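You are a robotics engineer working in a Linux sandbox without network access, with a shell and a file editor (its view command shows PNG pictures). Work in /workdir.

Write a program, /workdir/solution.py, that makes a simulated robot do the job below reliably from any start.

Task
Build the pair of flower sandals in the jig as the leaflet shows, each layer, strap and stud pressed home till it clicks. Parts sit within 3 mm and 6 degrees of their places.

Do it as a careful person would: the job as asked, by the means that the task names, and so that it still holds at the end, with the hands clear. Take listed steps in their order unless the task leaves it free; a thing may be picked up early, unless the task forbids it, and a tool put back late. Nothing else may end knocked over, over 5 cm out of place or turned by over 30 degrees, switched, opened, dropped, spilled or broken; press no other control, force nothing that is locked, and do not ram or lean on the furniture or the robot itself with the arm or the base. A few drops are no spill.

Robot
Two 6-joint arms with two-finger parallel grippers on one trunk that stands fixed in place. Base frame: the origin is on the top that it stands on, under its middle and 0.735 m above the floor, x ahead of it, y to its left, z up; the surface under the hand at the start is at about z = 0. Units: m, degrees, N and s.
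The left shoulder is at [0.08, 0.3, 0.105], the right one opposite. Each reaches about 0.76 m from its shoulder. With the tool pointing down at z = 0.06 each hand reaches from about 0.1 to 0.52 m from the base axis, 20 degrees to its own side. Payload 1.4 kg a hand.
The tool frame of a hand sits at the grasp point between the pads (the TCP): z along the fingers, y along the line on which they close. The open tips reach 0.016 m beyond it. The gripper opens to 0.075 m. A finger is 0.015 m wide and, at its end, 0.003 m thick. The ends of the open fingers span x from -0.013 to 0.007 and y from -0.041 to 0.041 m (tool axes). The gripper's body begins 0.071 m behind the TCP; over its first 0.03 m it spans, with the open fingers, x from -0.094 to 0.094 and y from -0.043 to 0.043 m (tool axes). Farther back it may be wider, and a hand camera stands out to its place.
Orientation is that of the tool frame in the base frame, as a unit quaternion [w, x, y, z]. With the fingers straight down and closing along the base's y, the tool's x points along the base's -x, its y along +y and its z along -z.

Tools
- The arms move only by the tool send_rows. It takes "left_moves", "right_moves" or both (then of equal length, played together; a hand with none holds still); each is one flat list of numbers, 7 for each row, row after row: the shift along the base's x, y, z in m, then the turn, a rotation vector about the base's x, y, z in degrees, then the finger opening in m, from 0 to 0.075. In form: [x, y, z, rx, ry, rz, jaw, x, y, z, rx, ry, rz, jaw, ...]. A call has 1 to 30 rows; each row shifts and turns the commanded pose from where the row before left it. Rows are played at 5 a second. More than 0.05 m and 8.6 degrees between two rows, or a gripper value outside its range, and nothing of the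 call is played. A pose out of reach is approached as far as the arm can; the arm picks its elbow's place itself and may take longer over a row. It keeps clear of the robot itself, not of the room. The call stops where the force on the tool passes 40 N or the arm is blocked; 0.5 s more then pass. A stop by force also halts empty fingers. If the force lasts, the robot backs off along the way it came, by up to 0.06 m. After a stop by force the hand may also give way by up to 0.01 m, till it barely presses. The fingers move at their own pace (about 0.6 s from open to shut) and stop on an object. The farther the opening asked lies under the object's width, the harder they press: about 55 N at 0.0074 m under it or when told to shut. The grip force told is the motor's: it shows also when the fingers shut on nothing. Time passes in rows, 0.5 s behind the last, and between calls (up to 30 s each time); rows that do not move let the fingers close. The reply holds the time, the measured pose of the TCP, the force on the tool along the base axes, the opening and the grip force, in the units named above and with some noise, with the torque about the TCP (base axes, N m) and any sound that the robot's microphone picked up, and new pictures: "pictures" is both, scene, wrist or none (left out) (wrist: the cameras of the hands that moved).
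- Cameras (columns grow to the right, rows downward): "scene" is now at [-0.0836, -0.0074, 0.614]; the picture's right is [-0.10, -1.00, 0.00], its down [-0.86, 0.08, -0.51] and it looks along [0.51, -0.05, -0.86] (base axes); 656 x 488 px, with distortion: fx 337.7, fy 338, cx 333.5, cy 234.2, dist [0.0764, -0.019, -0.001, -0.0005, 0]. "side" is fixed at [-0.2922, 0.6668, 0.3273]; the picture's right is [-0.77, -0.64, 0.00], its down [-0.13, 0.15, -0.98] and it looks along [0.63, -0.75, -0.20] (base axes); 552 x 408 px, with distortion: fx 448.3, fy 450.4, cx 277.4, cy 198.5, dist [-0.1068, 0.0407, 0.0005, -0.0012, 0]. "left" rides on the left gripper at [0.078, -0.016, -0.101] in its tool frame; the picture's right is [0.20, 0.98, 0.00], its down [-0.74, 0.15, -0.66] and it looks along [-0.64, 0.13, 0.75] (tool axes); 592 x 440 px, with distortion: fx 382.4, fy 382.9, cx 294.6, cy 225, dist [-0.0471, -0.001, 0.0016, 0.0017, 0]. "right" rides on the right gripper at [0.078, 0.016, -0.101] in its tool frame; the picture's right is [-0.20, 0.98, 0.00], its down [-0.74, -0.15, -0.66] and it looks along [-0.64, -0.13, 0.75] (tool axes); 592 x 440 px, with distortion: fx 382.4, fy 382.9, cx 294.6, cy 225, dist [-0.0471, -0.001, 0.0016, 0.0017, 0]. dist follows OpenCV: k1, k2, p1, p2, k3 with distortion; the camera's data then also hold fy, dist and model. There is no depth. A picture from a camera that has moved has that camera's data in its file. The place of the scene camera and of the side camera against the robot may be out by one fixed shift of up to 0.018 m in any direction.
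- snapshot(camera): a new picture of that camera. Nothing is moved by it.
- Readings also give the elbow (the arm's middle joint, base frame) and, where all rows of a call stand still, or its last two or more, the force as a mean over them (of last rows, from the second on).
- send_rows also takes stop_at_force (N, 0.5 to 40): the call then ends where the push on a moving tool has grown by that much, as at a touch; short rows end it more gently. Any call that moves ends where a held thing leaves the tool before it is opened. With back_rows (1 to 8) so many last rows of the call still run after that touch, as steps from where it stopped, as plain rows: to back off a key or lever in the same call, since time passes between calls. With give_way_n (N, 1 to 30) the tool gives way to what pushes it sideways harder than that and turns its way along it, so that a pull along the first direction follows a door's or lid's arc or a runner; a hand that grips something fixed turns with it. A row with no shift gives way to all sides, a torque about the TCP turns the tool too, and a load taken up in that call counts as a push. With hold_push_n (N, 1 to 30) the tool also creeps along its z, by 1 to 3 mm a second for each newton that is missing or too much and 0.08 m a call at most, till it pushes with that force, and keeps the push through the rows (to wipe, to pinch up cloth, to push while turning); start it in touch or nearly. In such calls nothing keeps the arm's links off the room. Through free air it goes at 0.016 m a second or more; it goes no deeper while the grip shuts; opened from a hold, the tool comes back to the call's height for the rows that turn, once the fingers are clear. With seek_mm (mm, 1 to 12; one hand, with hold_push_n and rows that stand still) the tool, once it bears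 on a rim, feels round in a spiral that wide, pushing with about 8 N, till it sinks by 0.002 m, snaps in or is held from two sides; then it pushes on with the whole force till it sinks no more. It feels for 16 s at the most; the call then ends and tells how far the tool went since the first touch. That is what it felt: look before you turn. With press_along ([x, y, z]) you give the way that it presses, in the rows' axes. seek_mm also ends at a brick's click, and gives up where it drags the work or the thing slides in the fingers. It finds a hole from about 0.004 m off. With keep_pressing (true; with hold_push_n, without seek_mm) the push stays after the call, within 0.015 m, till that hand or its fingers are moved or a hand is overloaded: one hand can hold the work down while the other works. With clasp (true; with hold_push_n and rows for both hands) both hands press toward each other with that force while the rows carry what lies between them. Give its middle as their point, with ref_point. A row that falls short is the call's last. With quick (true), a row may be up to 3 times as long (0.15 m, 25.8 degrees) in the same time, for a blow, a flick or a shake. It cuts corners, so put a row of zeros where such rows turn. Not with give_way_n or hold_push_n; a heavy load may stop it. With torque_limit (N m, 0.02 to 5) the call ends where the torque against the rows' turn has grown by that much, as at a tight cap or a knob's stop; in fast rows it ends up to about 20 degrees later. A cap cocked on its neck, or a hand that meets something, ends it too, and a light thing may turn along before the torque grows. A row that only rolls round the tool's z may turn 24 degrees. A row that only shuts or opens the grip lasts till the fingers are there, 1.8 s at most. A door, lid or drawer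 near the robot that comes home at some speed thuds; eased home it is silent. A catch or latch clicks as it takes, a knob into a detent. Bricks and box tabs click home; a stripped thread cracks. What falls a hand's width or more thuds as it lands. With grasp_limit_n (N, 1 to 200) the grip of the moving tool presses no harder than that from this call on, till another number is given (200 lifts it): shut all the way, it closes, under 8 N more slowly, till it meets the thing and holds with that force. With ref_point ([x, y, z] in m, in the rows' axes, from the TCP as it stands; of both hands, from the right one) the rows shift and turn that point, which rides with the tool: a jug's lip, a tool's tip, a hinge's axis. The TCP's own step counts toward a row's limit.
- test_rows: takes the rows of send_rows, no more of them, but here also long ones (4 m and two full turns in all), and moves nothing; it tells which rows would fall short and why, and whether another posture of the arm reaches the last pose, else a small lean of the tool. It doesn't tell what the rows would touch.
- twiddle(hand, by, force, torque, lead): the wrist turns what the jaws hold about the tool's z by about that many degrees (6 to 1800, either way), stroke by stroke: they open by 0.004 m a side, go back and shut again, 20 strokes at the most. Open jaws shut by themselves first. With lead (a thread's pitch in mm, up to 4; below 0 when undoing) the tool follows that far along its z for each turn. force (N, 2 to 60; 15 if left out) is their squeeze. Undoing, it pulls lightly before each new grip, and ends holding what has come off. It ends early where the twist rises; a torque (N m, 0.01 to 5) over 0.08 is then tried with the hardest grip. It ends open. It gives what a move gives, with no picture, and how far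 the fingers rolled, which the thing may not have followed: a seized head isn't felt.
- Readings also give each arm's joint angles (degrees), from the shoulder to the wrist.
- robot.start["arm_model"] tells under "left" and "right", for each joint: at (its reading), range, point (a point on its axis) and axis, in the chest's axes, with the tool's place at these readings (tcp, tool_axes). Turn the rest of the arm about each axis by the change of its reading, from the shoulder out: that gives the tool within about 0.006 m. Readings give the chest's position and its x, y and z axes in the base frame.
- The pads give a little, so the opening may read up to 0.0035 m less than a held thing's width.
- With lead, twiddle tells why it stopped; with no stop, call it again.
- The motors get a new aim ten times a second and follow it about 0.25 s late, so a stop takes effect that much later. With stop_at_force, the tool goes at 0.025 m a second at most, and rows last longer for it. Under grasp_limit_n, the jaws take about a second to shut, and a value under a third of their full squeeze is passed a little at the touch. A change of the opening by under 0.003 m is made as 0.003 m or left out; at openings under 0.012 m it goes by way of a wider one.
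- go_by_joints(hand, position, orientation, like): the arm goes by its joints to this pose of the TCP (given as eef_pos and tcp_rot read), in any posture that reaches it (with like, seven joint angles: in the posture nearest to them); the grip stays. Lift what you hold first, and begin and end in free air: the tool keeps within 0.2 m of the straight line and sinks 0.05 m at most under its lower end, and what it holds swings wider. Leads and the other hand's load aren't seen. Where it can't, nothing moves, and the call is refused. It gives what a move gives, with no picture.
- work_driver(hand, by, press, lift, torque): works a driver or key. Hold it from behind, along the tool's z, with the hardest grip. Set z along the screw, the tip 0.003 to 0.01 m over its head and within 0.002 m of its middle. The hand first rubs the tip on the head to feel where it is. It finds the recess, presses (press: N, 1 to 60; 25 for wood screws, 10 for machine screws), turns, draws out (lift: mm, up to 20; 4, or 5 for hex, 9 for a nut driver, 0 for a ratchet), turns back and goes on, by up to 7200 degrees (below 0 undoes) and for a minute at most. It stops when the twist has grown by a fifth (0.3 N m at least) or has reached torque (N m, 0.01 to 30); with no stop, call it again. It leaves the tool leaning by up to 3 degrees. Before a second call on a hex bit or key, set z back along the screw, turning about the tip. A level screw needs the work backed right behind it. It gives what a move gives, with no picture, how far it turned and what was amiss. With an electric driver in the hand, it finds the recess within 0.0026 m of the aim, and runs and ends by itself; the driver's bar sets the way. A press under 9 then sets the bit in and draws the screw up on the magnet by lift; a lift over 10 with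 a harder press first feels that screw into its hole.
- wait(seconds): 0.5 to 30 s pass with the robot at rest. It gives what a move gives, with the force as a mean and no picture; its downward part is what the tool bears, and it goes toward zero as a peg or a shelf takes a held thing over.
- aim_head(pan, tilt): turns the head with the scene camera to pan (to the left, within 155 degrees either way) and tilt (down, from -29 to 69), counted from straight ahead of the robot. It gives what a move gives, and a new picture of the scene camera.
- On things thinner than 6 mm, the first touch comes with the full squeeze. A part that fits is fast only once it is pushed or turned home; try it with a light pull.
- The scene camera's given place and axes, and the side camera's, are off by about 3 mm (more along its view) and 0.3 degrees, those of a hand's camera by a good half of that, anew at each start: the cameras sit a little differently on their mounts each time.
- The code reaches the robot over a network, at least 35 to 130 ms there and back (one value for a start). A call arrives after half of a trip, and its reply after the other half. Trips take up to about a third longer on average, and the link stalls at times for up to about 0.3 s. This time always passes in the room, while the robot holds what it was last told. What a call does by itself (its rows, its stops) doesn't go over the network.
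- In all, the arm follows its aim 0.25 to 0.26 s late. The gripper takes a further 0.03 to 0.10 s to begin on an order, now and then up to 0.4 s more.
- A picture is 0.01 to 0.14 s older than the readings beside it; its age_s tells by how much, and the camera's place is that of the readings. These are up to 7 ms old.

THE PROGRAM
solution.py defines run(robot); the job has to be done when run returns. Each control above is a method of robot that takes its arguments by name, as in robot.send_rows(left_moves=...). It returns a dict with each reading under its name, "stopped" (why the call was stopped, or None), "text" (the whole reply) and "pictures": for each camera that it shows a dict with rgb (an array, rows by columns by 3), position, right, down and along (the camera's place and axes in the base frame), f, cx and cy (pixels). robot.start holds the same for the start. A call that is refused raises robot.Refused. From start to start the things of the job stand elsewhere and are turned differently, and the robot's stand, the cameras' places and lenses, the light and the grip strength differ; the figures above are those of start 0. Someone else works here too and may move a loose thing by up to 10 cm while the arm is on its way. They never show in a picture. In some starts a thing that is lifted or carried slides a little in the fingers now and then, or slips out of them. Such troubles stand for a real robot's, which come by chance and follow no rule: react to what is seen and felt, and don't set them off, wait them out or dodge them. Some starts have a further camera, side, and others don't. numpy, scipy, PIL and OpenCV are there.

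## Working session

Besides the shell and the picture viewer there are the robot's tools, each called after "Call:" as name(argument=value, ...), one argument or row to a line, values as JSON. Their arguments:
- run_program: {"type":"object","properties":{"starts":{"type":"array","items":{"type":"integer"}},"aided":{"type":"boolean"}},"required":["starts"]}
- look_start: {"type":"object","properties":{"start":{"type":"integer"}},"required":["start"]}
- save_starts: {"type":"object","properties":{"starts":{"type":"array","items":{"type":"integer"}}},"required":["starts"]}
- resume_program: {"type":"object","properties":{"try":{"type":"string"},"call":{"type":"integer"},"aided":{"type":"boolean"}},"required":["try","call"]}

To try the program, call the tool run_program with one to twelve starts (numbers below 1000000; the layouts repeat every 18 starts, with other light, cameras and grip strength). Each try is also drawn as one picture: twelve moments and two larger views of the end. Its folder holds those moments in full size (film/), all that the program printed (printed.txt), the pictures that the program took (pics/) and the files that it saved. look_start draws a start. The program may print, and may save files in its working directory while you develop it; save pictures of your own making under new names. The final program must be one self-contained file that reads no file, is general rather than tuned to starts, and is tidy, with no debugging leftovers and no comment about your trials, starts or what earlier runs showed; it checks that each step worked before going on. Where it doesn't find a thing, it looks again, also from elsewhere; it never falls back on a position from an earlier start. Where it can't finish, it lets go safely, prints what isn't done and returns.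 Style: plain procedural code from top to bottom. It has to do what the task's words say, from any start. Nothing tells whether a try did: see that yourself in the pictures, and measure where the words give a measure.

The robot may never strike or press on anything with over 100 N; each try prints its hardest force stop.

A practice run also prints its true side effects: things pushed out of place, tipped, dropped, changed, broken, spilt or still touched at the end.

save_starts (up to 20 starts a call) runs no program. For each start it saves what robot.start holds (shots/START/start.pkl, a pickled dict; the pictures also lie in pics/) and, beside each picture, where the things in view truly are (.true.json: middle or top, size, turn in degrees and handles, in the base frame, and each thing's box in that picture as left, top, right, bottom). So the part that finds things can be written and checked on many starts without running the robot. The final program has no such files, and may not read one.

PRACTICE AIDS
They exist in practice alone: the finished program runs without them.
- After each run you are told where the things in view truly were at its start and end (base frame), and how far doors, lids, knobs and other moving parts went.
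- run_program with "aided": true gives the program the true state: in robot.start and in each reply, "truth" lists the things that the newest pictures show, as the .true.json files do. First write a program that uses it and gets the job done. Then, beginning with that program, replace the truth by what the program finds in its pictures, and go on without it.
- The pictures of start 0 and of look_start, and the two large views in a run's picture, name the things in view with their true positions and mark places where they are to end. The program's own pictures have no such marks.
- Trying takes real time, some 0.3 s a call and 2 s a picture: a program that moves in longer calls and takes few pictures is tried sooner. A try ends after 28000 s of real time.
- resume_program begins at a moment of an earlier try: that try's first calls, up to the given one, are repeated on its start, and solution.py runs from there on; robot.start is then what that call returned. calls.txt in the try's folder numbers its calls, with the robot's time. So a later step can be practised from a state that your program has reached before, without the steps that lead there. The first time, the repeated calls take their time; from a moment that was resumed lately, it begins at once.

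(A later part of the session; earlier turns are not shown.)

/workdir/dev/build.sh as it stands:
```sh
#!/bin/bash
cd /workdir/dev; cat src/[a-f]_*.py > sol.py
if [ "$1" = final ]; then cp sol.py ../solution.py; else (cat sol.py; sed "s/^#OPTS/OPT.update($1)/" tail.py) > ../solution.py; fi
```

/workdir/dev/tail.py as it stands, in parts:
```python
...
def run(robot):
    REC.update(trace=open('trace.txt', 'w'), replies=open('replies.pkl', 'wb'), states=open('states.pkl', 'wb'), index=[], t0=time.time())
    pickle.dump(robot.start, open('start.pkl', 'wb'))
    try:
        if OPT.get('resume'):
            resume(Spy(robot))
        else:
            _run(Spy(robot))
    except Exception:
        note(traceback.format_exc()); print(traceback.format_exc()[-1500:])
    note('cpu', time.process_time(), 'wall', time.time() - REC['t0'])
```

```bash
cd /workdir/dev; rm -rf ../runs/018_* ../runs/017_start7 ../runs/00* ../runs/01[0-4]_*; sed -i "s/note('cpu', time.process_time(),/note('mem', __import__('resource').getrusage(0).ru_maxrss >> 10, 'cpu', time.process_time(),/" tail.py; ./build.sh "drops={'tread':.3,'midsole':.4,'cushion':.7,'footbed':.5,'toe strap':.7,'instep strap':.7,'flower':.5,'stud':1}"
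```

```text
(no output)
```

Call:
run_program(
  starts=[12,13,14,15,16,17],
  aided=true,
)

```text
start 12: the program ran to its end; ended at 2182 s after 1230 calls; force stops 0; side effects: none; picture: runs/019_start12/film.png
truly, at the start (base frame, m): left tread sole middle [0.285, 0.03, 0.007], turned 0.0 degrees; heel cushion middle [0.485, -0.039, 0.007], turned 76.0 degrees; strap flower middle [0.46, -0.204, 0.003], turned -92.0 degrees; right tread sole middle [0.279, -0.31, 0.007], turned 0.0 degrees; heel cushion middle [0.478, -0.119, 0.007], turned -19.0 degrees; strap flower middle [0.133, -0.05, 0.003], turned -67.0 degrees; left midsole middle [0.458, 0.042, 0.009], turned 2.0 degrees; left footbed middle [0.331, 0.145, 0.016], turned 0.0 degrees; left toe strap middle [0.481, 0.14, 0.011], turned 2.0 degrees; left instep strap middle [0.378, 0.224, 0.011], turned -11.0 degrees; flower stud middle [0.442, 0.2, 0.006], turned 38.0 degrees; right midsole middle [0.455, -0.306, 0.009], turned -1.0 degrees; right footbed middle [0.188, -0.422, 0.016], turned -4.0 degrees; right toe strap middle [0.635, -0.437, 0.011], turned 120.0 degrees; right instep strap middle [0.388, -0.537, 0.011], turned 111.0 degrees; flower stud middle [0.457, -0.367, 0.006], turned 108.0 degrees
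truly, at the end (base frame, m): left tread sole middle [0.306, -0.093, 0.021], turned 0.0 degrees; heel cushion middle [0.257, -0.186, 0.036], turned -146.0 degrees; strap flower middle [0.292, -0.133, 0.017], turned 130.0 degrees; right tread sole middle [0.305, -0.186, 0.021], turned 0.0 degrees; heel cushion middle [0.258, -0.092, 0.036], turned 0.0 degrees; strap flower middle [0.333, -0.093, 0.075], turned -1.0 degrees; left midsole middle [0.306, -0.093, 0.031], turned 0.0 degrees; left footbed middle [0.306, -0.093, 0.039], turned -1.0 degrees; left toe strap middle [0.333, -0.094, 0.06], turned -1.0 degrees; left instep strap middle [0.29, -0.09, 0.059], turned -1.0 degrees; flower stud middle [0.442, 0.2, 0.006], turned 38.0 degrees; right midsole middle [0.305, -0.186, 0.031], turned 0.0 degrees; right footbed middle [0.305, -0.186, 0.039], turned 0.0 degrees; right toe strap middle [0.332, -0.186, 0.06], turned 0.0 degrees; right instep strap middle [0.289, -0.188, 0.059], turned 0.0 degrees; flower stud middle [0.457, -0.367, 0.006], turned 108.0 degrees
the right arm has no free way
drop left tread
the left tread does not sit right
the left tread does not sit right
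drop right tread
the right tread does not sit right
the right tread does not sit right
drop right midsole
drop left cushion
drop right cushion
the right cushion is not where it was
drop left toe strap
the left arm did not get there: out of reach
the right arm did not get there: stopped in row 2 (right hand): the arm was blocked (forearm on something outside); the commanded pose is now the measured one
the left instep strap is not where it was
drop right flower
the right arm did not get there: out of reach
the right arm has no free way
no grasp of the right flower leads to its seat
no grasp of the right flower leads to its seat
no grasp of the right flower leads to its seat
no grasp of the right flower leads to its seat
no grasp of the right flower leads to its seat
no grasp of the right flower leads to its seat
no grasp of the right flower leads to its seat
giving up
Not done: right flower, left stud, right stud

start 13: the program ran to its end; ended at 795 s after 420 calls; force stops 0; side effects: none; picture: runs/019_start13/film.png
truly, at the start (base frame, m): left tread sole middle [0.282, 0.122, 0.007], turned -4.0 degrees; heel cushion middle [0.489, 0.026, 0.007], turned -62.0 degrees; strap flower middle [0.454, -0.079, 0.003], turned 101.0 degrees; right tread sole middle [0.281, -0.209, 0.007], turned 2.0 degrees; heel cushion middle [0.171, 0.03, 0.007], turned -117.0 degrees; strap flower middle [0.466, -0.42, 0.003], turned 72.0 degrees; left midsole middle [0.465, 0.13, 0.009], turned 0.0 degrees; left footbed middle [0.28, 0.261, 0.016], turned -4.0 degrees; left toe strap middle [0.572, 0.245, 0.011], turned 25.0 degrees; left instep strap middle [0.475, 0.205, 0.011], turned -45.0 degrees; flower stud middle [0.492, 0.066, 0.006],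 turned -105.0 degrees; right midsole middle [0.461, -0.207, 0.009], turned -3.0 degrees; right footbed middle [0.313, -0.337, 0.016], turned -28.0 degrees; right toe strap middle [0.556, -0.322, 0.011], turned -122.0 degrees; right instep strap middle [0.447, -0.29, 0.011], turned -98.0 degrees; flower stud middle [0.498, -0.373, 0.006], turned -52.0 degrees
truly, at the end (base frame, m): left tread sole middle [0.307, 0.007, 0.021], turned -1.0 degrees; heel cushion middle [0.489, 0.026, 0.007], turned -62.0 degrees; strap flower middle [0.454, -0.079, 0.003], turned 101.0 degrees; right tread sole middle [0.306, -0.086, 0.021], turned 1.0 degrees; heel cushion middle [0.17, 0.029, 0.007], turned -117.0 degrees; strap flower middle [0.466, -0.42, 0.003], turned 72.0 degrees; left midsole middle [0.307, 0.007, 0.031], turned -1.0 degrees; left footbed middle [0.28, 0.261, 0.016], turned -4.0 degrees; left toe strap middle [0.572, 0.245, 0.011], turned 25.0 degrees; left instep strap middle [0.475, 0.205, 0.011], turned -45.0 degrees; flower stud middle [0.492, 0.066, 0.006], turned -105.0 degrees; right midsole middle [0.354, -0.171, 0.009], turned -5.0 degrees; right footbed middle [0.313, -0.337, 0.016], turned -28.0 degrees; right toe strap middle [0.556, -0.322, 0.011], turned -122.0 degrees; right instep strap middle [0.447, -0.29, 0.011], turned -98.0 degrees; flower stud middle [0.498, -0.373, 0.006], turned -52.0 degrees
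drop left tread
the left tread does not sit right
drop right tread
the right tread does not sit right
the right midsole is not where it was
drop right midsole
no grasp of the right midsole leads to its seat
no grasp of the right midsole leads to its seat
no grasp of the right midsole leads to its seat
no grasp of the right midsole leads to its seat
no grasp of the right midsole leads to its seat
no grasp of the right midsole leads to its seat
giving up
Not done: right midsole, left cushion, right cushion, left footbed, right footbed, left toe strap, right toe strap, left instep strap, right instep strap, left flower, right flower, left stud, right stud

start 14: the program ran to its end; ended at 862 s after 419 calls; force stops 0; side effects: none; picture: runs/019_start14/film.png
truly, at the start (base frame, m): left tread sole middle [0.168, 0.067, 0.007], turned -137.0 degrees; heel cushion middle [0.2, 0.338, 0.007], turned 174.0 degrees; strap flower middle [0.459, -0.128, 0.003], turned 136.0 degrees; right tread sole middle [0.196, -0.169, 0.007], turned -33.0 degrees; heel cushion middle [0.468, -0.276, 0.007], turned -85.0 degrees; strap flower middle [0.564, -0.343, 0.003], turned 80.0 degrees; left midsole middle [0.43, 0.113, 0.009], turned -5.0 degrees; left footbed middle [0.239, 0.233, 0.016], turned 3.0 degrees; left toe strap middle [0.436, 0.23, 0.011], turned 176.0 degrees; left instep strap middle [0.569, 0.223, 0.011], turned -120.0 degrees; flower stud middle [0.45, -0.011, 0.006], turned 170.0 degrees; right midsole middle [0.444, -0.203, 0.009], turned 0.0 degrees; right footbed middle [0.212, -0.327, 0.016], turned 24.0 degrees; right toe strap middle [0.49, -0.364, 0.011], turned -156.0 degrees; right instep strap middle [0.412, -0.384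, 0.011], turned 36.0 degrees; flower stud middle [0.327, -0.165, 0.006], turned 59.0 degrees
truly, at the end (base frame, m): left tread sole middle [0.306, 0.006, 0.021], turned -1.0 degrees; heel cushion middle [0.258, 0.008, 0.036], turned -124.0 degrees; strap flower middle [0.462, -0.128, 0.003], turned 135.0 degrees; right tread sole middle [0.304, -0.085, 0.021], turned 1.0 degrees; heel cushion middle [0.335, -0.148, 0.013], turned -5.0 degrees; strap flower middle [0.564, -0.343, 0.003], turned 80.0 degrees; left midsole middle [0.306, 0.006, 0.031], turned -1.0 degrees; left footbed middle [0.239, 0.233, 0.016], turned 3.0 degrees; left toe strap middle [0.436, 0.23, 0.011], turned 176.0 degrees; left instep strap middle [0.569, 0.223, 0.011], turned -120.0 degrees; flower stud middle [0.45, -0.011, 0.006], turned 170.0 degrees; right midsole middle [0.304, -0.085, 0.031], turned 1.0 degrees; right footbed middle [0.212, -0.327, 0.016], turned 24.0 degrees; right toe strap middle [0.49, -0.364, 0.011], turned -156.0 degrees; right instep strap middle [0.412, -0.384, 0.011], turned 36.0 degrees; flower stud middle [0.286, -0.218, 0.007], turned -61.0 degrees
the right arm has no free way
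the right arm has no free way
drop left tread
the left arm has no free way
drop right tread
drop right midsole
drop left cushion
drop right cushion
drop right stud
no grasp of the right cushion leads to its seat
no grasp of the right cushion leads to its seat
no grasp of the right cushion leads to its seat
no grasp of the right cushion leads to its seat
no grasp of the right cushion leads to its seat
no grasp of the right cushion leads to its seat
giving up
Not done: right cushion, left footbed, right footbed, left toe strap, right toe strap, left instep strap, right instep strap, left flower, right flower, left stud, right stud

start 15: the program ran to its end; ended at 1889 s after 1028 calls; force stops 1, the hardest at 44 N; side effects: none; picture: runs/019_start15/film.png
truly, at the start (base frame, m): left tread sole middle [0.162, -0.006, 0.007], turned -179.0 degrees; heel cushion middle [0.492, 0.181, 0.007], turned -15.0 degrees; strap flower middle [0.49, -0.073, 0.003], turned -91.0 degrees; right tread sole middle [0.241, -0.323, 0.007], turned -2.0 degrees; heel cushion middle [0.149, -0.133, 0.007], turned 77.0 degrees; strap flower middle [0.448, -0.509, 0.003], turned -11.0 degrees; left midsole middle [0.433, 0.051, 0.009], turned 8.0 degrees; left footbed middle [0.172, 0.151, 0.016], turned -15.0 degrees; left toe strap middle [0.41, 0.199, 0.011], turned 174.0 degrees; left instep strap middle [0.548, 0.177, 0.011], turned 76.0 degrees; flower stud middle [0.417, 0.129, 0.006], turned 0.0 degrees; right midsole middle [0.436, -0.323, 0.009], turned 10.0 degrees; right footbed middle [0.267, -0.454, 0.016], turned -7.0 degrees; right toe strap middle [0.434, -0.228, 0.011], turned 39.0 degrees; right instep strap middle [0.56, -0.428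, 0.011], turned 179.0 degrees; flower stud middle [0.532, -0.487, 0.006], turned 135.0 degrees
truly, at the end (base frame, m): left tread sole middle [0.305, -0.094, 0.021], turned -1.0 degrees; heel cushion middle [0.256, -0.186, 0.036], turned -90.0 degrees; strap flower middle [0.49, -0.073, 0.003], turned -91.0 degrees; right tread sole middle [0.304, -0.185, 0.021], turned 1.0 degrees; heel cushion middle [0.256, -0.094, 0.036], turned 73.0 degrees; strap flower middle [0.448, -0.509, 0.003], turned -11.0 degrees; left midsole middle [0.305, -0.094, 0.031], turned -1.0 degrees; left footbed middle [0.305, -0.094, 0.039], turned -1.0 degrees; left toe strap middle [0.332, -0.095, 0.06], turned -1.0 degrees; left instep strap middle [0.289, -0.092, 0.059], turned -1.0 degrees; flower stud middle [0.417, 0.129, 0.006], turned 0.0 degrees; right midsole middle [0.304, -0.185, 0.031], turned 1.0 degrees; right footbed middle [0.304, -0.185, 0.039], turned 0.0 degrees; right toe strap middle [0.331, -0.185, 0.06], turned 0.0 degrees; right instep strap middle [0.255, -0.292, 0.023], turned 103.0 degrees; flower stud middle [0.532, -0.487, 0.006], turned 135.0 degrees
drop right tread
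drop left cushion
drop left footbed
drop left toe strap
drop right toe strap
drop left instep strap
drop right instep strap
the jig cannot be made out
the jig cannot be made out
the jig cannot be made out
the jig cannot be made out
the jig cannot be made out
the jig cannot be made out
the jig cannot be made out
giving up
Not done: right instep strap, left flower, right flower, left stud, right stud

start 16: the program ran to its end; ended at 616 s after 298 calls; force stops 0; side effects: none; picture: runs/019_start16/film.png
truly, at the start (base frame, m): left tread sole middle [0.213, 0.118, 0.007], turned 9.0 degrees; heel cushion middle [0.148, -0.005, 0.007], turned 173.0 degrees; strap flower middle [0.388, -0.287, 0.003], turned 154.0 degrees; right tread sole middle [0.218, -0.208, 0.007], turned 175.0 degrees; heel cushion middle [0.35, -0.223, 0.007], turned -69.0 degrees; strap flower middle [0.419, -0.075, 0.003], turned -54.0 degrees; left midsole middle [0.439, 0.118, 0.009], turned -2.0 degrees; left footbed middle [0.352, 0.246, 0.016], turned -21.0 degrees; left toe strap middle [0.482, 0.302, 0.011], turned -15.0 degrees; left instep strap middle [0.535, 0.216, 0.011], turned 161.0 degrees; flower stud middle [0.466, -0.085, 0.006], turned 24.0 degrees; right midsole middle [0.465, -0.21, 0.009], turned 0.0 degrees; right footbed middle [0.245, -0.311, 0.016], turned -3.0 degrees; right toe strap middle [0.483, -0.298, 0.011], turned 27.0 degrees; right instep strap middle [0.557, -0.391, 0.011], turned 96.0 degrees; flower stud middle [0.434, 0.051, 0.006], turned 113.0 degrees
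truly, at the end (base frame, m): left tread sole middle [0.305, 0.006, 0.021], turned 0.0 degrees; heel cushion middle [0.218, -0.012, 0.027], turned 76.0 degrees; strap flower middle [0.388, -0.287, 0.003], turned 154.0 degrees; right tread sole middle [0.305, -0.085, 0.021], turned 1.0 degrees; heel cushion middle [0.35, -0.223, 0.007], turned -69.0 degrees; strap flower middle [0.419, -0.075, 0.003], turned -54.0 degrees; left midsole middle [0.305, 0.006, 0.031], turned 0.0 degrees; left footbed middle [0.352, 0.246, 0.016], turned -21.0 degrees; left toe strap middle [0.482, 0.302, 0.011], turned -15.0 degrees; left instep strap middle [0.535, 0.216, 0.011], turned 161.0 degrees; flower stud middle [0.466, -0.085, 0.006], turned 24.0 degrees; right midsole middle [0.305, -0.085, 0.031], turned 1.0 degrees; right footbed middle [0.245, -0.311, 0.016], turned -3.0 degrees; right toe strap middle [0.483, -0.298, 0.011], turned 26.0 degrees; right instep strap middle [0.557, -0.391, 0.011], turned 96.0 degrees; flower stud middle [0.434, 0.051, 0.006], turned 113.0 degrees
drop left tread
drop right midsole
drop left cushion
no grasp of the left cushion leads to its seat
no grasp of the left cushion leads to its seat
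no grasp of the left cushion leads to its seat
no grasp of the left cushion leads to its seat
no grasp of the left cushion leads to its seat
no grasp of the left cushion leads to its seat
no grasp of the left cushion leads to its seat
giving up
Not done: left cushion, right cushion, left footbed, right footbed, left toe strap, right toe strap, left instep strap, right instep strap, left flower, right flower, left stud, right stud

start 17: the program ran to its end; ended at 366 s after 173 calls; force stops 0; side effects: none; picture: runs/019_start17/film.png
truly, at the start (base frame, m): left tread sole middle [0.198, 0.109, 0.007], turned 26.0 degrees; heel cushion middle [0.494, -0.048, 0.007], turned 137.0 degrees; strap flower middle [0.391, 0.252, 0.003], turned 20.0 degrees; right tread sole middle [0.233, -0.199, 0.007], turned -168.0 degrees; heel cushion middle [0.41, -0.192, 0.007], turned -32.0 degrees; strap flower middle [0.451, 0.01, 0.003], turned -96.0 degrees; left midsole middle [0.468, 0.155, 0.009], turned -96.0 degrees; left footbed middle [0.231, 0.256, 0.016], turned -18.0 degrees; left toe strap middle [0.584, 0.235, 0.011], turned -21.0 degrees; left instep strap middle [0.512, 0.278, 0.011], turned -98.0 degrees; flower stud middle [0.34, -0.175, 0.006], turned -36.0 degrees; right midsole middle [0.432, -0.264, 0.009], turned -1.0 degrees; right footbed middle [0.256, -0.349, 0.016], turned 10.0 degrees; right toe strap middle [0.466, -0.353, 0.011], turned -45.0 degrees; right instep strap middle [0.617, -0.299, 0.011], turned 138.0 degrees; flower stud middle [0.56, -0.341, 0.006], turned 169.0 degrees
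truly, at the end (base frame, m): left tread sole middle [0.305, 0.005, 0.021], turned -1.0 degrees; heel cushion middle [0.494, -0.048, 0.007], turned 137.0 degrees; strap flower middle [0.391, 0.252, 0.003], turned 20.0 degrees; right tread sole middle [0.305, -0.085, 0.021], turned 0.0 degrees; heel cushion middle [0.41, -0.192, 0.007], turned -32.0 degrees; strap flower middle [0.451, 0.01, 0.003], turned -96.0 degrees; left midsole middle [0.468, 0.155, 0.009], turned -96.0 degrees; left footbed middle [0.231, 0.256, 0.016], turned -18.0 degrees; left toe strap middle [0.584, 0.235, 0.011], turned -21.0 degrees; left instep strap middle [0.512, 0.278, 0.011], turned -98.0 degrees; flower stud middle [0.306, -0.241, 0.006], turned -127.0 degrees; right midsole middle [0.432, -0.264, 0.009], turned -1.0 degrees; right footbed middle [0.256, -0.349, 0.016], turned 10.0 degrees; right toe strap middle [0.466, -0.353, 0.011], turned -45.0 degrees; right instep strap middle [0.617, -0.299, 0.011], turned 138.0 degrees; drilled last middle [0.31, 0.391, 0.052], turned 0.0 degrees
the right tread does not sit right
drop right stud
no grasp of the right tread leads to its seat
no grasp of the right tread leads to its seat
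no grasp of the right tread leads to its seat
no grasp of the right tread leads to its seat
no grasp of the right tread leads to its seat
no grasp of the right tread leads to its seat
giving up
Not done: right tread, left midsole, right midsole, left cushion, right cushion, left footbed, right footbed, left toe strap, right toe strap, left instep strap, right instep strap, left flower, right flower, left stud, right stud
```

```bash
cd /workdir && ls && ls dev dev/src && wc -l dev/src/* && cat build.sh dev/build.sh 2>/dev/null
```

```text
dev
pics
runs
shots
solution.py
start0
view
dev:
armfit.py
ba.pkl
ba.py
ba1.py
ba2.py
ba3.py
ba4.py
ba5.py
ba6.py
ba7.py
ba_1.pkl
ba_2.pkl
ba_3.pkl
ba_4.pkl
base.py
build.sh
dry.py
dryall.sh
e1.py
e10.py
e2.py
e3.py
e5.py
e6.py
e7.py
e8.py
e9.py
ed.py
fitfinger.py
jigs.pkl
jigs2.pkl
k0.py
kin.py
lab.py
lf.py
m1.py
m2.py
mem.py
mesh.py
outline0.npy
outline1.npy
q1.py
q10.py
q11.py
q12.py
q2.py
q20.py
q3.py
q4.py
q5.py
q6.py
q7.py
q8.py
q9.py
sol.py
src
src_016
straps.pkl
t.py
t1.py
t10.py
t11.py
t12.py
t2.py
t3.py
t4.py
t5.py
t6.py
t7.py
t8.py
t9.py
tail.py
tr.sh
util.py
vis0.py
x0.py

dev/src:
a_base.py
b_see.py
c_move.py
d_find.py
e_plan.py
f_do.py
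  382 dev/src/a_base.py
  299 dev/src/b_see.py
  183 dev/src/c_move.py
  409 dev/src/d_find.py
  171 dev/src/e_plan.py
  374 dev/src/f_do.py
 1818 total
#!/bin/bash
cd /workdir/dev; cat src/[a-f]_*.py > sol.py
if [ "$1" = final ]; then cp sol.py ../solution.py; else (cat sol.py; sed "s/^#OPTS/OPT.update($1)/" tail.py) > ../solution.py; fi
```

```bash
cd /workdir/dev && cat src/a_base.py
```

```text
"""Build the pair of flower sandals in the jig, in the order of the leaflet.

The head camera finds the jig, and views of the jig calibrate both arms. The hand cameras find the
parts by fitting their known shapes to edges in the pictures. Each part is picked up, regrasped on
the table where it has to be turned, lined up with its seat by sight, pressed home and checked.

Lengths are in mm and angles in degrees. Poses are 4 x 4 matrices in the jig's frame: its origin is
on the table under the jig's middle, and the toes point along x.
"""
from functools import lru_cache
from itertools import product

import cv2
import numpy as np
from numpy.linalg import inv, norm
from scipy.interpolate import CubicSpline
from scipy.spatial.transform import Rotation

SIDES = {'left': 1, 'right': -1}

# The leaflet's steps. on, seat: what carries the part, and its place there on the left sandal.
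# entry: how far above its seat it begins to engage. turns: how many ways round it fits.
# width: the opening of the fingers on it. top: its height where it can be pressed.
KINDS = {
    'tread': dict(on='jig', seat=(0, 45.56, 14), entry=8, click=False, turns=1, width=50, top=7.6),
    'midsole': dict(on='tread', seat=(0, 0, 8), entry=6, click=True, turns=1, width=52.6, top=12.4),
    'cushion': dict(on='midsole', seat=(-48, 0.5, 6.8), entry=6, click=False, turns=24, width=23, top=13),
    'footbed': dict(on='midsole', seat=(0, 0, 13), entry=7, click=True, turns=1, width=52, top=7),
    'toe strap': dict(on='footbed', seat=(28, 0.28, 7), entry=6, click=True, turns=1, width=54, top=41.5),
    'instep strap': dict(on='footbed', seat=(-15, 2.88, 7), entry=6, click=True, turns=1, width=37.5, top=40),
    'flower': dict(on='toe strap', seat=(0, 0, 29.7), entry=12, click=False, turns=5, width=29, top=5.6),
    'stud': dict(on='toe strap', seat=(0, 0, 36.2), entry=5.5, click=True, turns=24, width=13, top=12.2),
}
SOLES, ROUND = ('tread', 'midsole', 'footbed'), ('cushion', 'stud')

# Straps: outer and inner (half span, height), width along the foot, half the distance of the tabs.
STRAPS = {'toe strap': ((27.8, 28.6), (24.7, 25.5), 22.1, 26.2),
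          'instep strap': ((19.5, 40.1), (16.35, 37), 20.1, 17.9)}
TAB, STAGGER, STAND = 6, 4, 12  # a tab's length, its lead along the foot, the height of a footbed's stand

SOLE_OUTLINE = np.array([
    (-75.0, 0.3), (-73.6, -7.8), (-69.0, -14.6), (-62.2, -19.4), (-54.6, -22.4), (-46.5, -24.2),
    (-38.3, -24.9), (-30.0, -24.3), (-21.9, -22.8), (-13.7, -21.5), (-5.5, -22.5), (2.3, -25.1),
    (9.9, -28.3), (17.7, -31.1), (25.8, -32.8), (34.1, -33.1), (42.3, -32.4), (50.5, -31.2),
    (58.5, -29.2), (66.0, -25.8), (72.2, -20.3), (75.4, -12.8), (75.9, -4.6), (73.9, 3.4),
    (69.3, 10.3), (63.3, 16.0), (56.8, 21.0), (49.8, 25.5), (42.5, 29.4), (34.8, 32.3),
    (26.7, 33.8), (18.4, 33.4), (10.3, 32.1), (2.2, 30.2), (-5.9, 28.6), (-14.1, 27.5),
    (-22.4, 27.3), (-30.6, 27.3), (-38.9, 26.7), (-47.1, 25.5), (-55.1, 23.4), (-62.7, 20.2),
    (-69.4, 15.4), (-73.7, 8.4)])
JIG_SIZE = (94.8, 99.5, 14)
JIG_PINS = [(72.8, 60.2), (73.5, 18.3), (-72.1, 65.9), (-70.9, 25.2),
            (75.6, -20.4), (70.5, -62.5), (-72.1, -26.3), (-70.9, -67.0)]

# The bench round the jig, as boxes (x from, x to, y from, y to, height) to keep clear of.
FURNITURE = [(-500, 700, -700, -452, 900), (440, 700, -700, 900, 900), (-62, 40, 408, 480, 20),
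             (-62, 95, 414, 480, 90), (150, 232, 380, 560, 20), (-300, 700, 525, 900, 155)]
LEAFLETS = [(240, -211, 211), (240, 363, 900)]  # x of the foot, y from, y to; they lean back 1 in 2
TABLE = (-320, 400, -450, 450)

# A finger's sections along the tool's z: z, x by the camera, x away from it, y inside, y outside at both.
FINGER = np.array([[-72, 7, -62, 4, 27, 22], [-57.3, 6.9, -60, 3.6, 26.5, 20], [-26.7, 7.4, -42.1, 1.8, 13.3, 8],
                   [-11.7, 6.9, -28.3, 0.8, 7.6, 4], [2.6, 6.8, -15.6, 0, 5.1, 2.5], [15.5, 6.6, -4.2, 0.2, 3, 2]])
TIP = np.array([1.5, 0, 15.5])
BACK = 35  # how far from a grasp the hand comes and goes in a straight line

FOOT, SHOULDER, UPPER, FORE, WRIST, TOOL = (60, 300), (20, 105.2), 264, (-60, 245), 74, (44, 166.3)
JOINT_LOW, JOINT_HIGH = np.array([-140, -88, 2, -88, -88, -118]), np.array([140, 118, 175, 88, 88, 118])
PARKED = np.array([0., -25, 62, 70, 0, 0])

# An arm's errors: six joint offsets, two wrist sags, its foot's shift and lean, the tool's shift and lean.
ERROR_MEAN = np.array([0] * 6 + [0.55] * 2 + [0] * 10)
ERROR_SPREAD = np.array([1.2, 1.2, 1.2, 3, 3, 3, 0.2, 0.2, 15, 15, 4, 0.7, 0.7, 0.7, 0.7, 0.7, 0.2, 0.2])
PLAY = (0.6, 0.6, 0.6, 0.15, 0.15, 0.15)  # what no calibration foretells

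S = {}  # what is known of the robot and the room
KEPT_FIELDS = []


class Trouble(Exception):
    """A step did not work out, and has to be planned afresh."""


# ---------------------------------------------------------------- poses

def unit(v):
    return v / np.maximum(norm(v, axis=-1, keepdims=True), 1e-12)


def shift(x=0., y=0., z=0.):
    offset = np.stack(np.broadcast_arrays(x, y, z), -1)
    pose = np.tile(np.eye(4), offset.shape[:-1] + (1, 1))
    pose[..., :3, 3] = offset
    return pose


def turn(axis, degrees):
    a = np.radians(degrees)
    i, j = {'x': (1, 2), 'y': (2, 0), 'z': (0, 1)}[axis]
    pose = np.tile(np.eye(4), np.shape(a) + (1, 1))
    pose[..., i, i] = pose[..., j, j] = np.cos(a)
    pose[..., j, i], pose[..., i, j] = np.sin(a), -np.sin(a)
    return pose


def twist(x):
    """The pose of a shift and a rotation vector."""
    pose = shift(x[..., 0], x[..., 1], x[..., 2])
    rotation = Rotation.from_rotvec(np.radians(x[..., 3:]).reshape(-1, 3)).as_matrix()
    pose[..., :3, :3] = rotation.reshape(pose.shape[:-2] + (3, 3))
    return pose


def untwist(pose):
    vector = Rotation.from_matrix(pose[..., :3, :3].reshape(-1, 3, 3)).as_rotvec()
    return np.concatenate([pose[..., :3, 3], np.degrees(vector).reshape(pose.shape[:-2] + (3,))], -1)


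def carry(pose, points):
    return points @ np.swapaxes(pose[..., :3, :3], -1, -2) + pose[..., None, :3, 3]


def offset(a, b):
    """The shift and the turn that take pose a to pose b, in the axes that both are given in."""
    return np.r_[b[:3, 3] - a[:3, 3], untwist(b @ inv(a))[3:]]


def origin(pose):
    return shift(*pose[:3, 3])


def slid(pose, towards):
    """The pose shifted and turned on the table's plane only, as near as it gets to another."""
    x, y, _, _, _, yaw = offset(pose, towards)
    return shift(x, y) @ origin(pose) @ turn('z', yaw) @ inv(origin(pose)) @ pose


def spread(sigmas):
    return np.diag(np.square(sigmas))


def adjoint(pose):
    """Takes small twists from the pose's own frame to the frame that it is given in."""
    rotation = pose[:3, :3]
    lever = np.radians(np.cross(pose[:3, 3], rotation.T).T)
    return np.block([[rotation, lever], [np.zeros((3, 3)), rotation]])


def reframed(covariance, pose):
    return adjoint(pose) @ covariance @ adjoint(pose).T


DOWN = turn('y', 180)


# ---------------------------------------------------------------- the arms' kinematics

def links(q):
    """Shoulder, elbow, both wrist joints and the tool, seen from the arm's foot."""
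    shoulder = turn('z', q[..., 0]) @ shift(SHOULDER[0], 0, SHOULDER[1]) @ turn('y', q[..., 1])
    elbow = shoulder @ shift(z=UPPER) @ turn('y', q[..., 2])
    wrist = elbow @ shift(FORE[0], 0, FORE[1]) @ turn('y', q[..., 3])
    palm = wrist @ shift(z=WRIST) @ turn('x', q[..., 4])
    return shoulder, elbow, wrist, palm, palm @ turn('z', q[..., 5]) @ shift(TOOL[0], 0, TOOL[1])


def angles(pose):
    """Joint angles for a tool pose seen from the arm's foot, and how far they are from their limits."""
    x, z = pose[..., :3, 0], pose[..., :3, 2]
    palm = pose[..., :3, 3] - TOOL[0] * x - TOOL[1] * z
    pan = np.arctan2(palm[..., 1], palm[..., 0])
    c, s = np.cos(pan), np.sin(pan)
    pitch = np.arctan2(z[..., 0] * c + z[..., 1] * s, z[..., 2]) % (2 * np.pi)
    swing = np.arcsin(np.clip(z[..., 0] * s - z[..., 1] * c, -1, 1))
    unrolled = np.stack([np.cos(pitch) * c, np.cos(pitch) * s, -np.sin(pitch)], -1)
    roll = np.arctan2((x * np.cross(z, unrolled)).sum(-1), (x * unrolled).sum(-1))
    out = np.hypot(palm[..., 0], palm[..., 1]) - WRIST * np.sin(pitch) - SHOULDER[0]
    up = palm[..., 2] - WRIST * np.cos(pitch) - SHOULDER[1]
    length, kink = np.hypot(*FORE), np.arctan2(*FORE)
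    bend = np.arccos(np.clip((out ** 2 + up ** 2 - UPPER ** 2 - length ** 2) / (2 * UPPER * length), -1, 1))
    lift = np.arctan2(out, up) - np.arctan2(length * np.sin(bend), UPPER + length * np.cos(bend))
    q = np.degrees(np.stack([pan, lift, bend - kink, pitch - lift - bend + kink, swing, roll], -1))
    return q, np.minimum(np.minimum(q - JOINT_LOW, JOINT_HIGH - q).min(-1), np.degrees(bend) - 12)


def foot(hand, errors=None):
    e = S['errors'][hand] if errors is None else errors
    nominal = S['base'] @ shift(FOOT[0], FOOT[1] * SIDES[hand])
    return nominal @ shift(e[..., 8], e[..., 9], e[..., 10]) @ turn('x', e[..., 11]) @ turn('y', e[..., 12])


def joint_errors(q, e):
    pitch, swing = np.radians(q[..., 1:4].sum(-1)), np.radians(q[..., 4])
    sag = [e[..., 6] * np.sin(pitch) * (0.74 + 0.76 * np.cos(swing)), e[..., 7] * 0.76 * np.sin(swing) * np.cos(pitch)]
    return e[..., :6] + np.stack(sag, -1) @ np.eye(6)[3:5]


def tool_error(e):
    return shift(e[..., 13], e[..., 14], e[..., 15]) @ turn('x', e[..., 16]) @ turn('y', e[..., 17])


def tool_at(hand, q, errors=None):
    """Where the tool truly is when the joints read q."""
    e = S['errors'][hand] if errors is None else errors
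    return foot(hand, e) @ links(q + joint_errors(q, e))[-1] @ tool_error(e)


def joints_for(hand, pose):
    """The joint readings at which the tool truly has this pose, and their margin."""
    e = S['errors'][hand]
    true, margin = angles(inv(foot(hand)) @ pose @ inv(tool_error(e)))
    q = true - joint_errors(true - e[:6], e)
    return q, np.minimum(margin + 3, np.minimum(q - JOINT_LOW, JOINT_HIGH - q).min(-1))


def joints(hand):
    w, x, y, z = S['now'][hand + '_tcp_rot']
    pose = shift(*np.multiply(S['now'][hand + '_eef_pos'], 1000) - (FOOT[0], FOOT[1] * SIDES[hand], 0))
    pose[:3, :3] = Rotation.from_quat([x, y, z, w]).as_matrix()
    return angles(pose)[0]


def tool(hand):
    return tool_at(hand, joints(hand))


def gape(hand):
    return 1000 * S['now'][hand + '_grip_width']


def other(hand):
    return 'right' if hand == 'left' else 'left'


# ---------------------------------------------------------------- the shapes of things

def circle(radius, centre=(0, 0), count=32):
    a = np.arange(count) * 2 * np.pi / count
    return np.c_[np.cos(a), np.sin(a)] * radius + centre


def polygon(corners, counts):
    corners = np.array(corners, float)
    return np.vstack([np.linspace(a, b, n, endpoint=False)
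                      for a, b, n in zip(corners, np.roll(corners, -1, 0), counts)])


def rectangle(centre, half_x, half_y, counts):
    return polygon([(-half_x, -half_y), (half_x, -half_y), (half_x, half_y), (-half_x, half_y)], counts * 2) + centre


def loop_normals(loop):
    along = unit(np.roll(loop, -1, 0) - np.roll(loop, 1, 0))
    return np.c_[along[:, 1], -along[:, 0]]


def sole_outline(side, grown=0.):
    count = len(SOLE_OUTLINE)
    spline = CubicSpline(np.arange(count + 1), np.vstack([SOLE_OUTLINE, SOLE_OUTLINE[:1]]), bc_type='periodic')
    loop = spline(np.arange(120) * count / 120)
    return ((loop + grown * loop_normals(loop)) * (1, side))[::side]


def loft(rings, upright=1, hole=False, frame=np.eye(4)):
    """Samples of the edges of a body through (loop, z) rings: a point, its direction, both faces' normals."""
    a = carry(frame, np.array([np.c_[loop, np.full(len(loop), z)] for loop, z in rings]))
    b = np.roll(a, -1, 1)
    walls = unit(np.cross(b[:-1] + b[1:] - a[:-1] - a[1:], a[1:] + b[1:] - a[:-1] - b[:-1])) * (-1 if hole else 1)
    cap = np.broadcast_to(unit(np.cross(frame[:3, 0], frame[:3, 1])), a[:1].shape)
    faces = np.concatenate([-cap, walls, cap])
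    edges = [np.stack([(a + b) / 2, unit(b - a), faces[:-1], faces[1:]], 2)]
    for s in (np.arange(upright) + 0.5) / upright:
        rise = a[1:] - a[:-1]
        edges.append(np.stack([a[:-1] + s * rise, unit(rise), np.roll(walls, 1, 1), walls], 2))
    return np.concatenate(edges).reshape(-1, 4, 3)


def prism(loop, low, high, **how):
    return loft([(loop, low), (loop, high)], **how)


def lathe(profile, centre=(0, 0), count=16, **how):
    return loft([(circle(radius, centre, count), z) for radius, z in profile], **how)


def solid(loops, low, high, frame=np.eye(4)):
    """A prism that hides things, as a mask with four cells to the mm."""
    corner = loops[0].min(0) - 0.5
    mask = np.zeros((4 * (loops[0].max(0) - corner) + 3).astype(int)[::-1], np.uint8)
    cv2.fillPoly(mask, [np.round(64 * (loop - corner)).astype(np.int32) for loop in loops], 1, shift=4)
    return dict(mask=cv2.erode(mask, np.ones((3, 3))), frame=frame, low=np.r_[corner, low + 0.15],
                high=np.r_[corner + (np.array(mask.shape[::-1]) - 1) / 4, high - 0.15])


def jig_shape():
    half_x, half_y, top = JIG_SIZE
    plate = rectangle((0, 0), half_x, half_y, [20, 20])
    edges = [prism(plate, 0, top)]
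    edges += [lathe([(4.5, top), (4.5, top + 5.6), (2, top + 9)], pin, 12) for pin in JIG_PINS]
    edges += [lathe([(4, top), (4, top + 1.5)], (85.3 * i, 90.3 * j), 12) for i in (1, -1) for j in (1, -1)]
    for side in SIDES.values():
        line = sole_outline(side, -0.67) + (0, KINDS['tread']['seat'][1] * side)
        printed = prism(line, top, top + 1)[:len(line)]
        printed[:, 2:] = 0
        edges.append(printed)
    return edges, solid([plate], 0, top)


def sole_shape(kind, side):
    top = KINDS[kind]['top']
    outline = sole_outline(side, {'tread': -0.35, 'midsole': 0, 'footbed': 0.15}[kind])
    edges, holes = [prism(outline, 0, top)], []
    if kind == 'tread':
        edges += [lathe([(3, top), (2.9, 12.7)], peg, 12) for peg in ((47, 0), (-21, 1.4 * side))]
    if kind == 'midsole':
        holes = [circle(13.35, (-48, 0.6 * side))]
        edges += [prism(holes[0], 6.7, top, hole=True), lathe([(3, top), (2.9, 15.2)], (52, -0.6 * side), 12)]
    if kind == 'footbed':
        holes = [circle(13.1, (-48, 0.45 * side))]
        for strap, (_, _, _, half) in STRAPS.items():
            x, y, _ = KINDS[strap]['seat']
            holes += [rectangle((x - STAGGER * k, (y + half * k) * side), 8, 1.9, [6, 1]) for k in (1, -1)]
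        edges += [prism(hole, 0, top, hole=True)[len(hole):2 * len(hole)] for hole in holes]
    return edges, solid([outline] + holes, 0, top)


def strap_shape(kind, side):
    """An arch over its two tabs, wound so that the inner tab is nearer to the toes."""
    outer, inner, width, half = STRAPS[kind]
    a = np.linspace(0, np.pi, 29)
    arc = np.c_[np.cos(a), np.sin(a)]
    arch = np.vstack([arc * outer, arc[::-1] * inner])
    lead, frame = STAGGER * side * (2 * np.r_[a, a[::-1]] / np.pi - 1), np.eye(4)[[2, 0, 1, 3]]
    edges = [prism(arch, lead - width / 2, lead + width / 2, upright=7, frame=frame)]
    for x, y in ((-STAGGER * side, half), (STAGGER * side, -half)):
        tab = prism(rectangle((y, -TAB / 2), 1.25, TAB / 2, [1, 2]), x - 7.1, x + 7.1, upright=5, frame=frame)
        edges.append(tab[tab[:, 0, 2] < -0.1])
    if kind == 'toe strap':
        edges.append(lathe([(2.6, 31), (2.6, 40.4), (1.3, 41.6)], count=12, upright=4)[24:])
    frame[0, 0] = -0.87 * STAGGER / half * side
    return edges, solid([arch], 0.5 - width / 2, width / 2 - 0.5, frame)


def small_shape(kind):
    if kind == 'cushion':
        return [lathe([(12.3, 0), (12.3, 11.1), (10.4, 13)], count=40, upright=4)], solid([circle(12.3)], 0, 11.1)
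    if kind == 'stud':
        dome = [(6.9 * np.cos(a), 6.5 + 5.7 * np.sin(a)) for a in np.linspace(0, 1.45, 7)]
        return [lathe([(6.9, 0)] + dome, count=32, upright=2)], solid([circle(6.9)], 0, 6.5)
    a = np.arange(60) * np.pi / 30
    b = (a + np.pi / 5) % (2 * np.pi / 5) - np.pi / 5
    radius = 9.36 * np.cos(b) + np.sqrt(6.5 ** 2 - (9.36 * np.sin(b)) ** 2)
    petals, hole, top = radius[:, None] * circle(1, count=60), circle(3.2, count=12), KINDS[kind]['top']
    return [prism(petals, 0, top), prism(hole, 0, top, hole=True)], solid([petals, hole], 0, top)


def finger_rings(side, opening, counts=(1, 1, 1, 1)):
    return [((polygon([(far, inside), (near, inside), (near, out_near), (far, out_far)], counts)
              + (0, opening / 2))[::side] * (1, side), z) for z, near, far, inside, out_near, out_far in FINGER]


@lru_cache(None)
def shape(kind, side):
    """Edge samples (printed lines have no faces), what the thing hides, and points all over its skin."""
    if kind == 'finger':
        return dict(edges=loft(finger_rings(side, 75)[1:], upright=10)[4:], solid=None)
    edges, body = (jig_shape() if kind == 'jig' else sole_shape(kind, side) if kind in SOLES
                   else strap_shape(kind, side) if kind in STRAPS else small_shape(kind))
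    edges = np.concatenate(edges)
    cells = np.argwhere(body['mask'][::12, ::12])[:, ::-1] * 3 + body['low'][:2]
    face = carry(body['frame'], np.c_[cells, np.full(len(cells), body['high'][2])])
    return dict(edges=edges, solid=body, face=face, skin=np.vstack([edges[:, 0], face]))


def skin(thing):
    return carry(thing['pose'], shape(thing['kind'], thing['side'])['skin'])


def grounded(part, pose, gap=0.):
    """The pose raised or lowered till the part is the gap above the table."""
    return shift(z=gap - skin(dict(part, pose=pose))[:, 2].min()) @ pose
```

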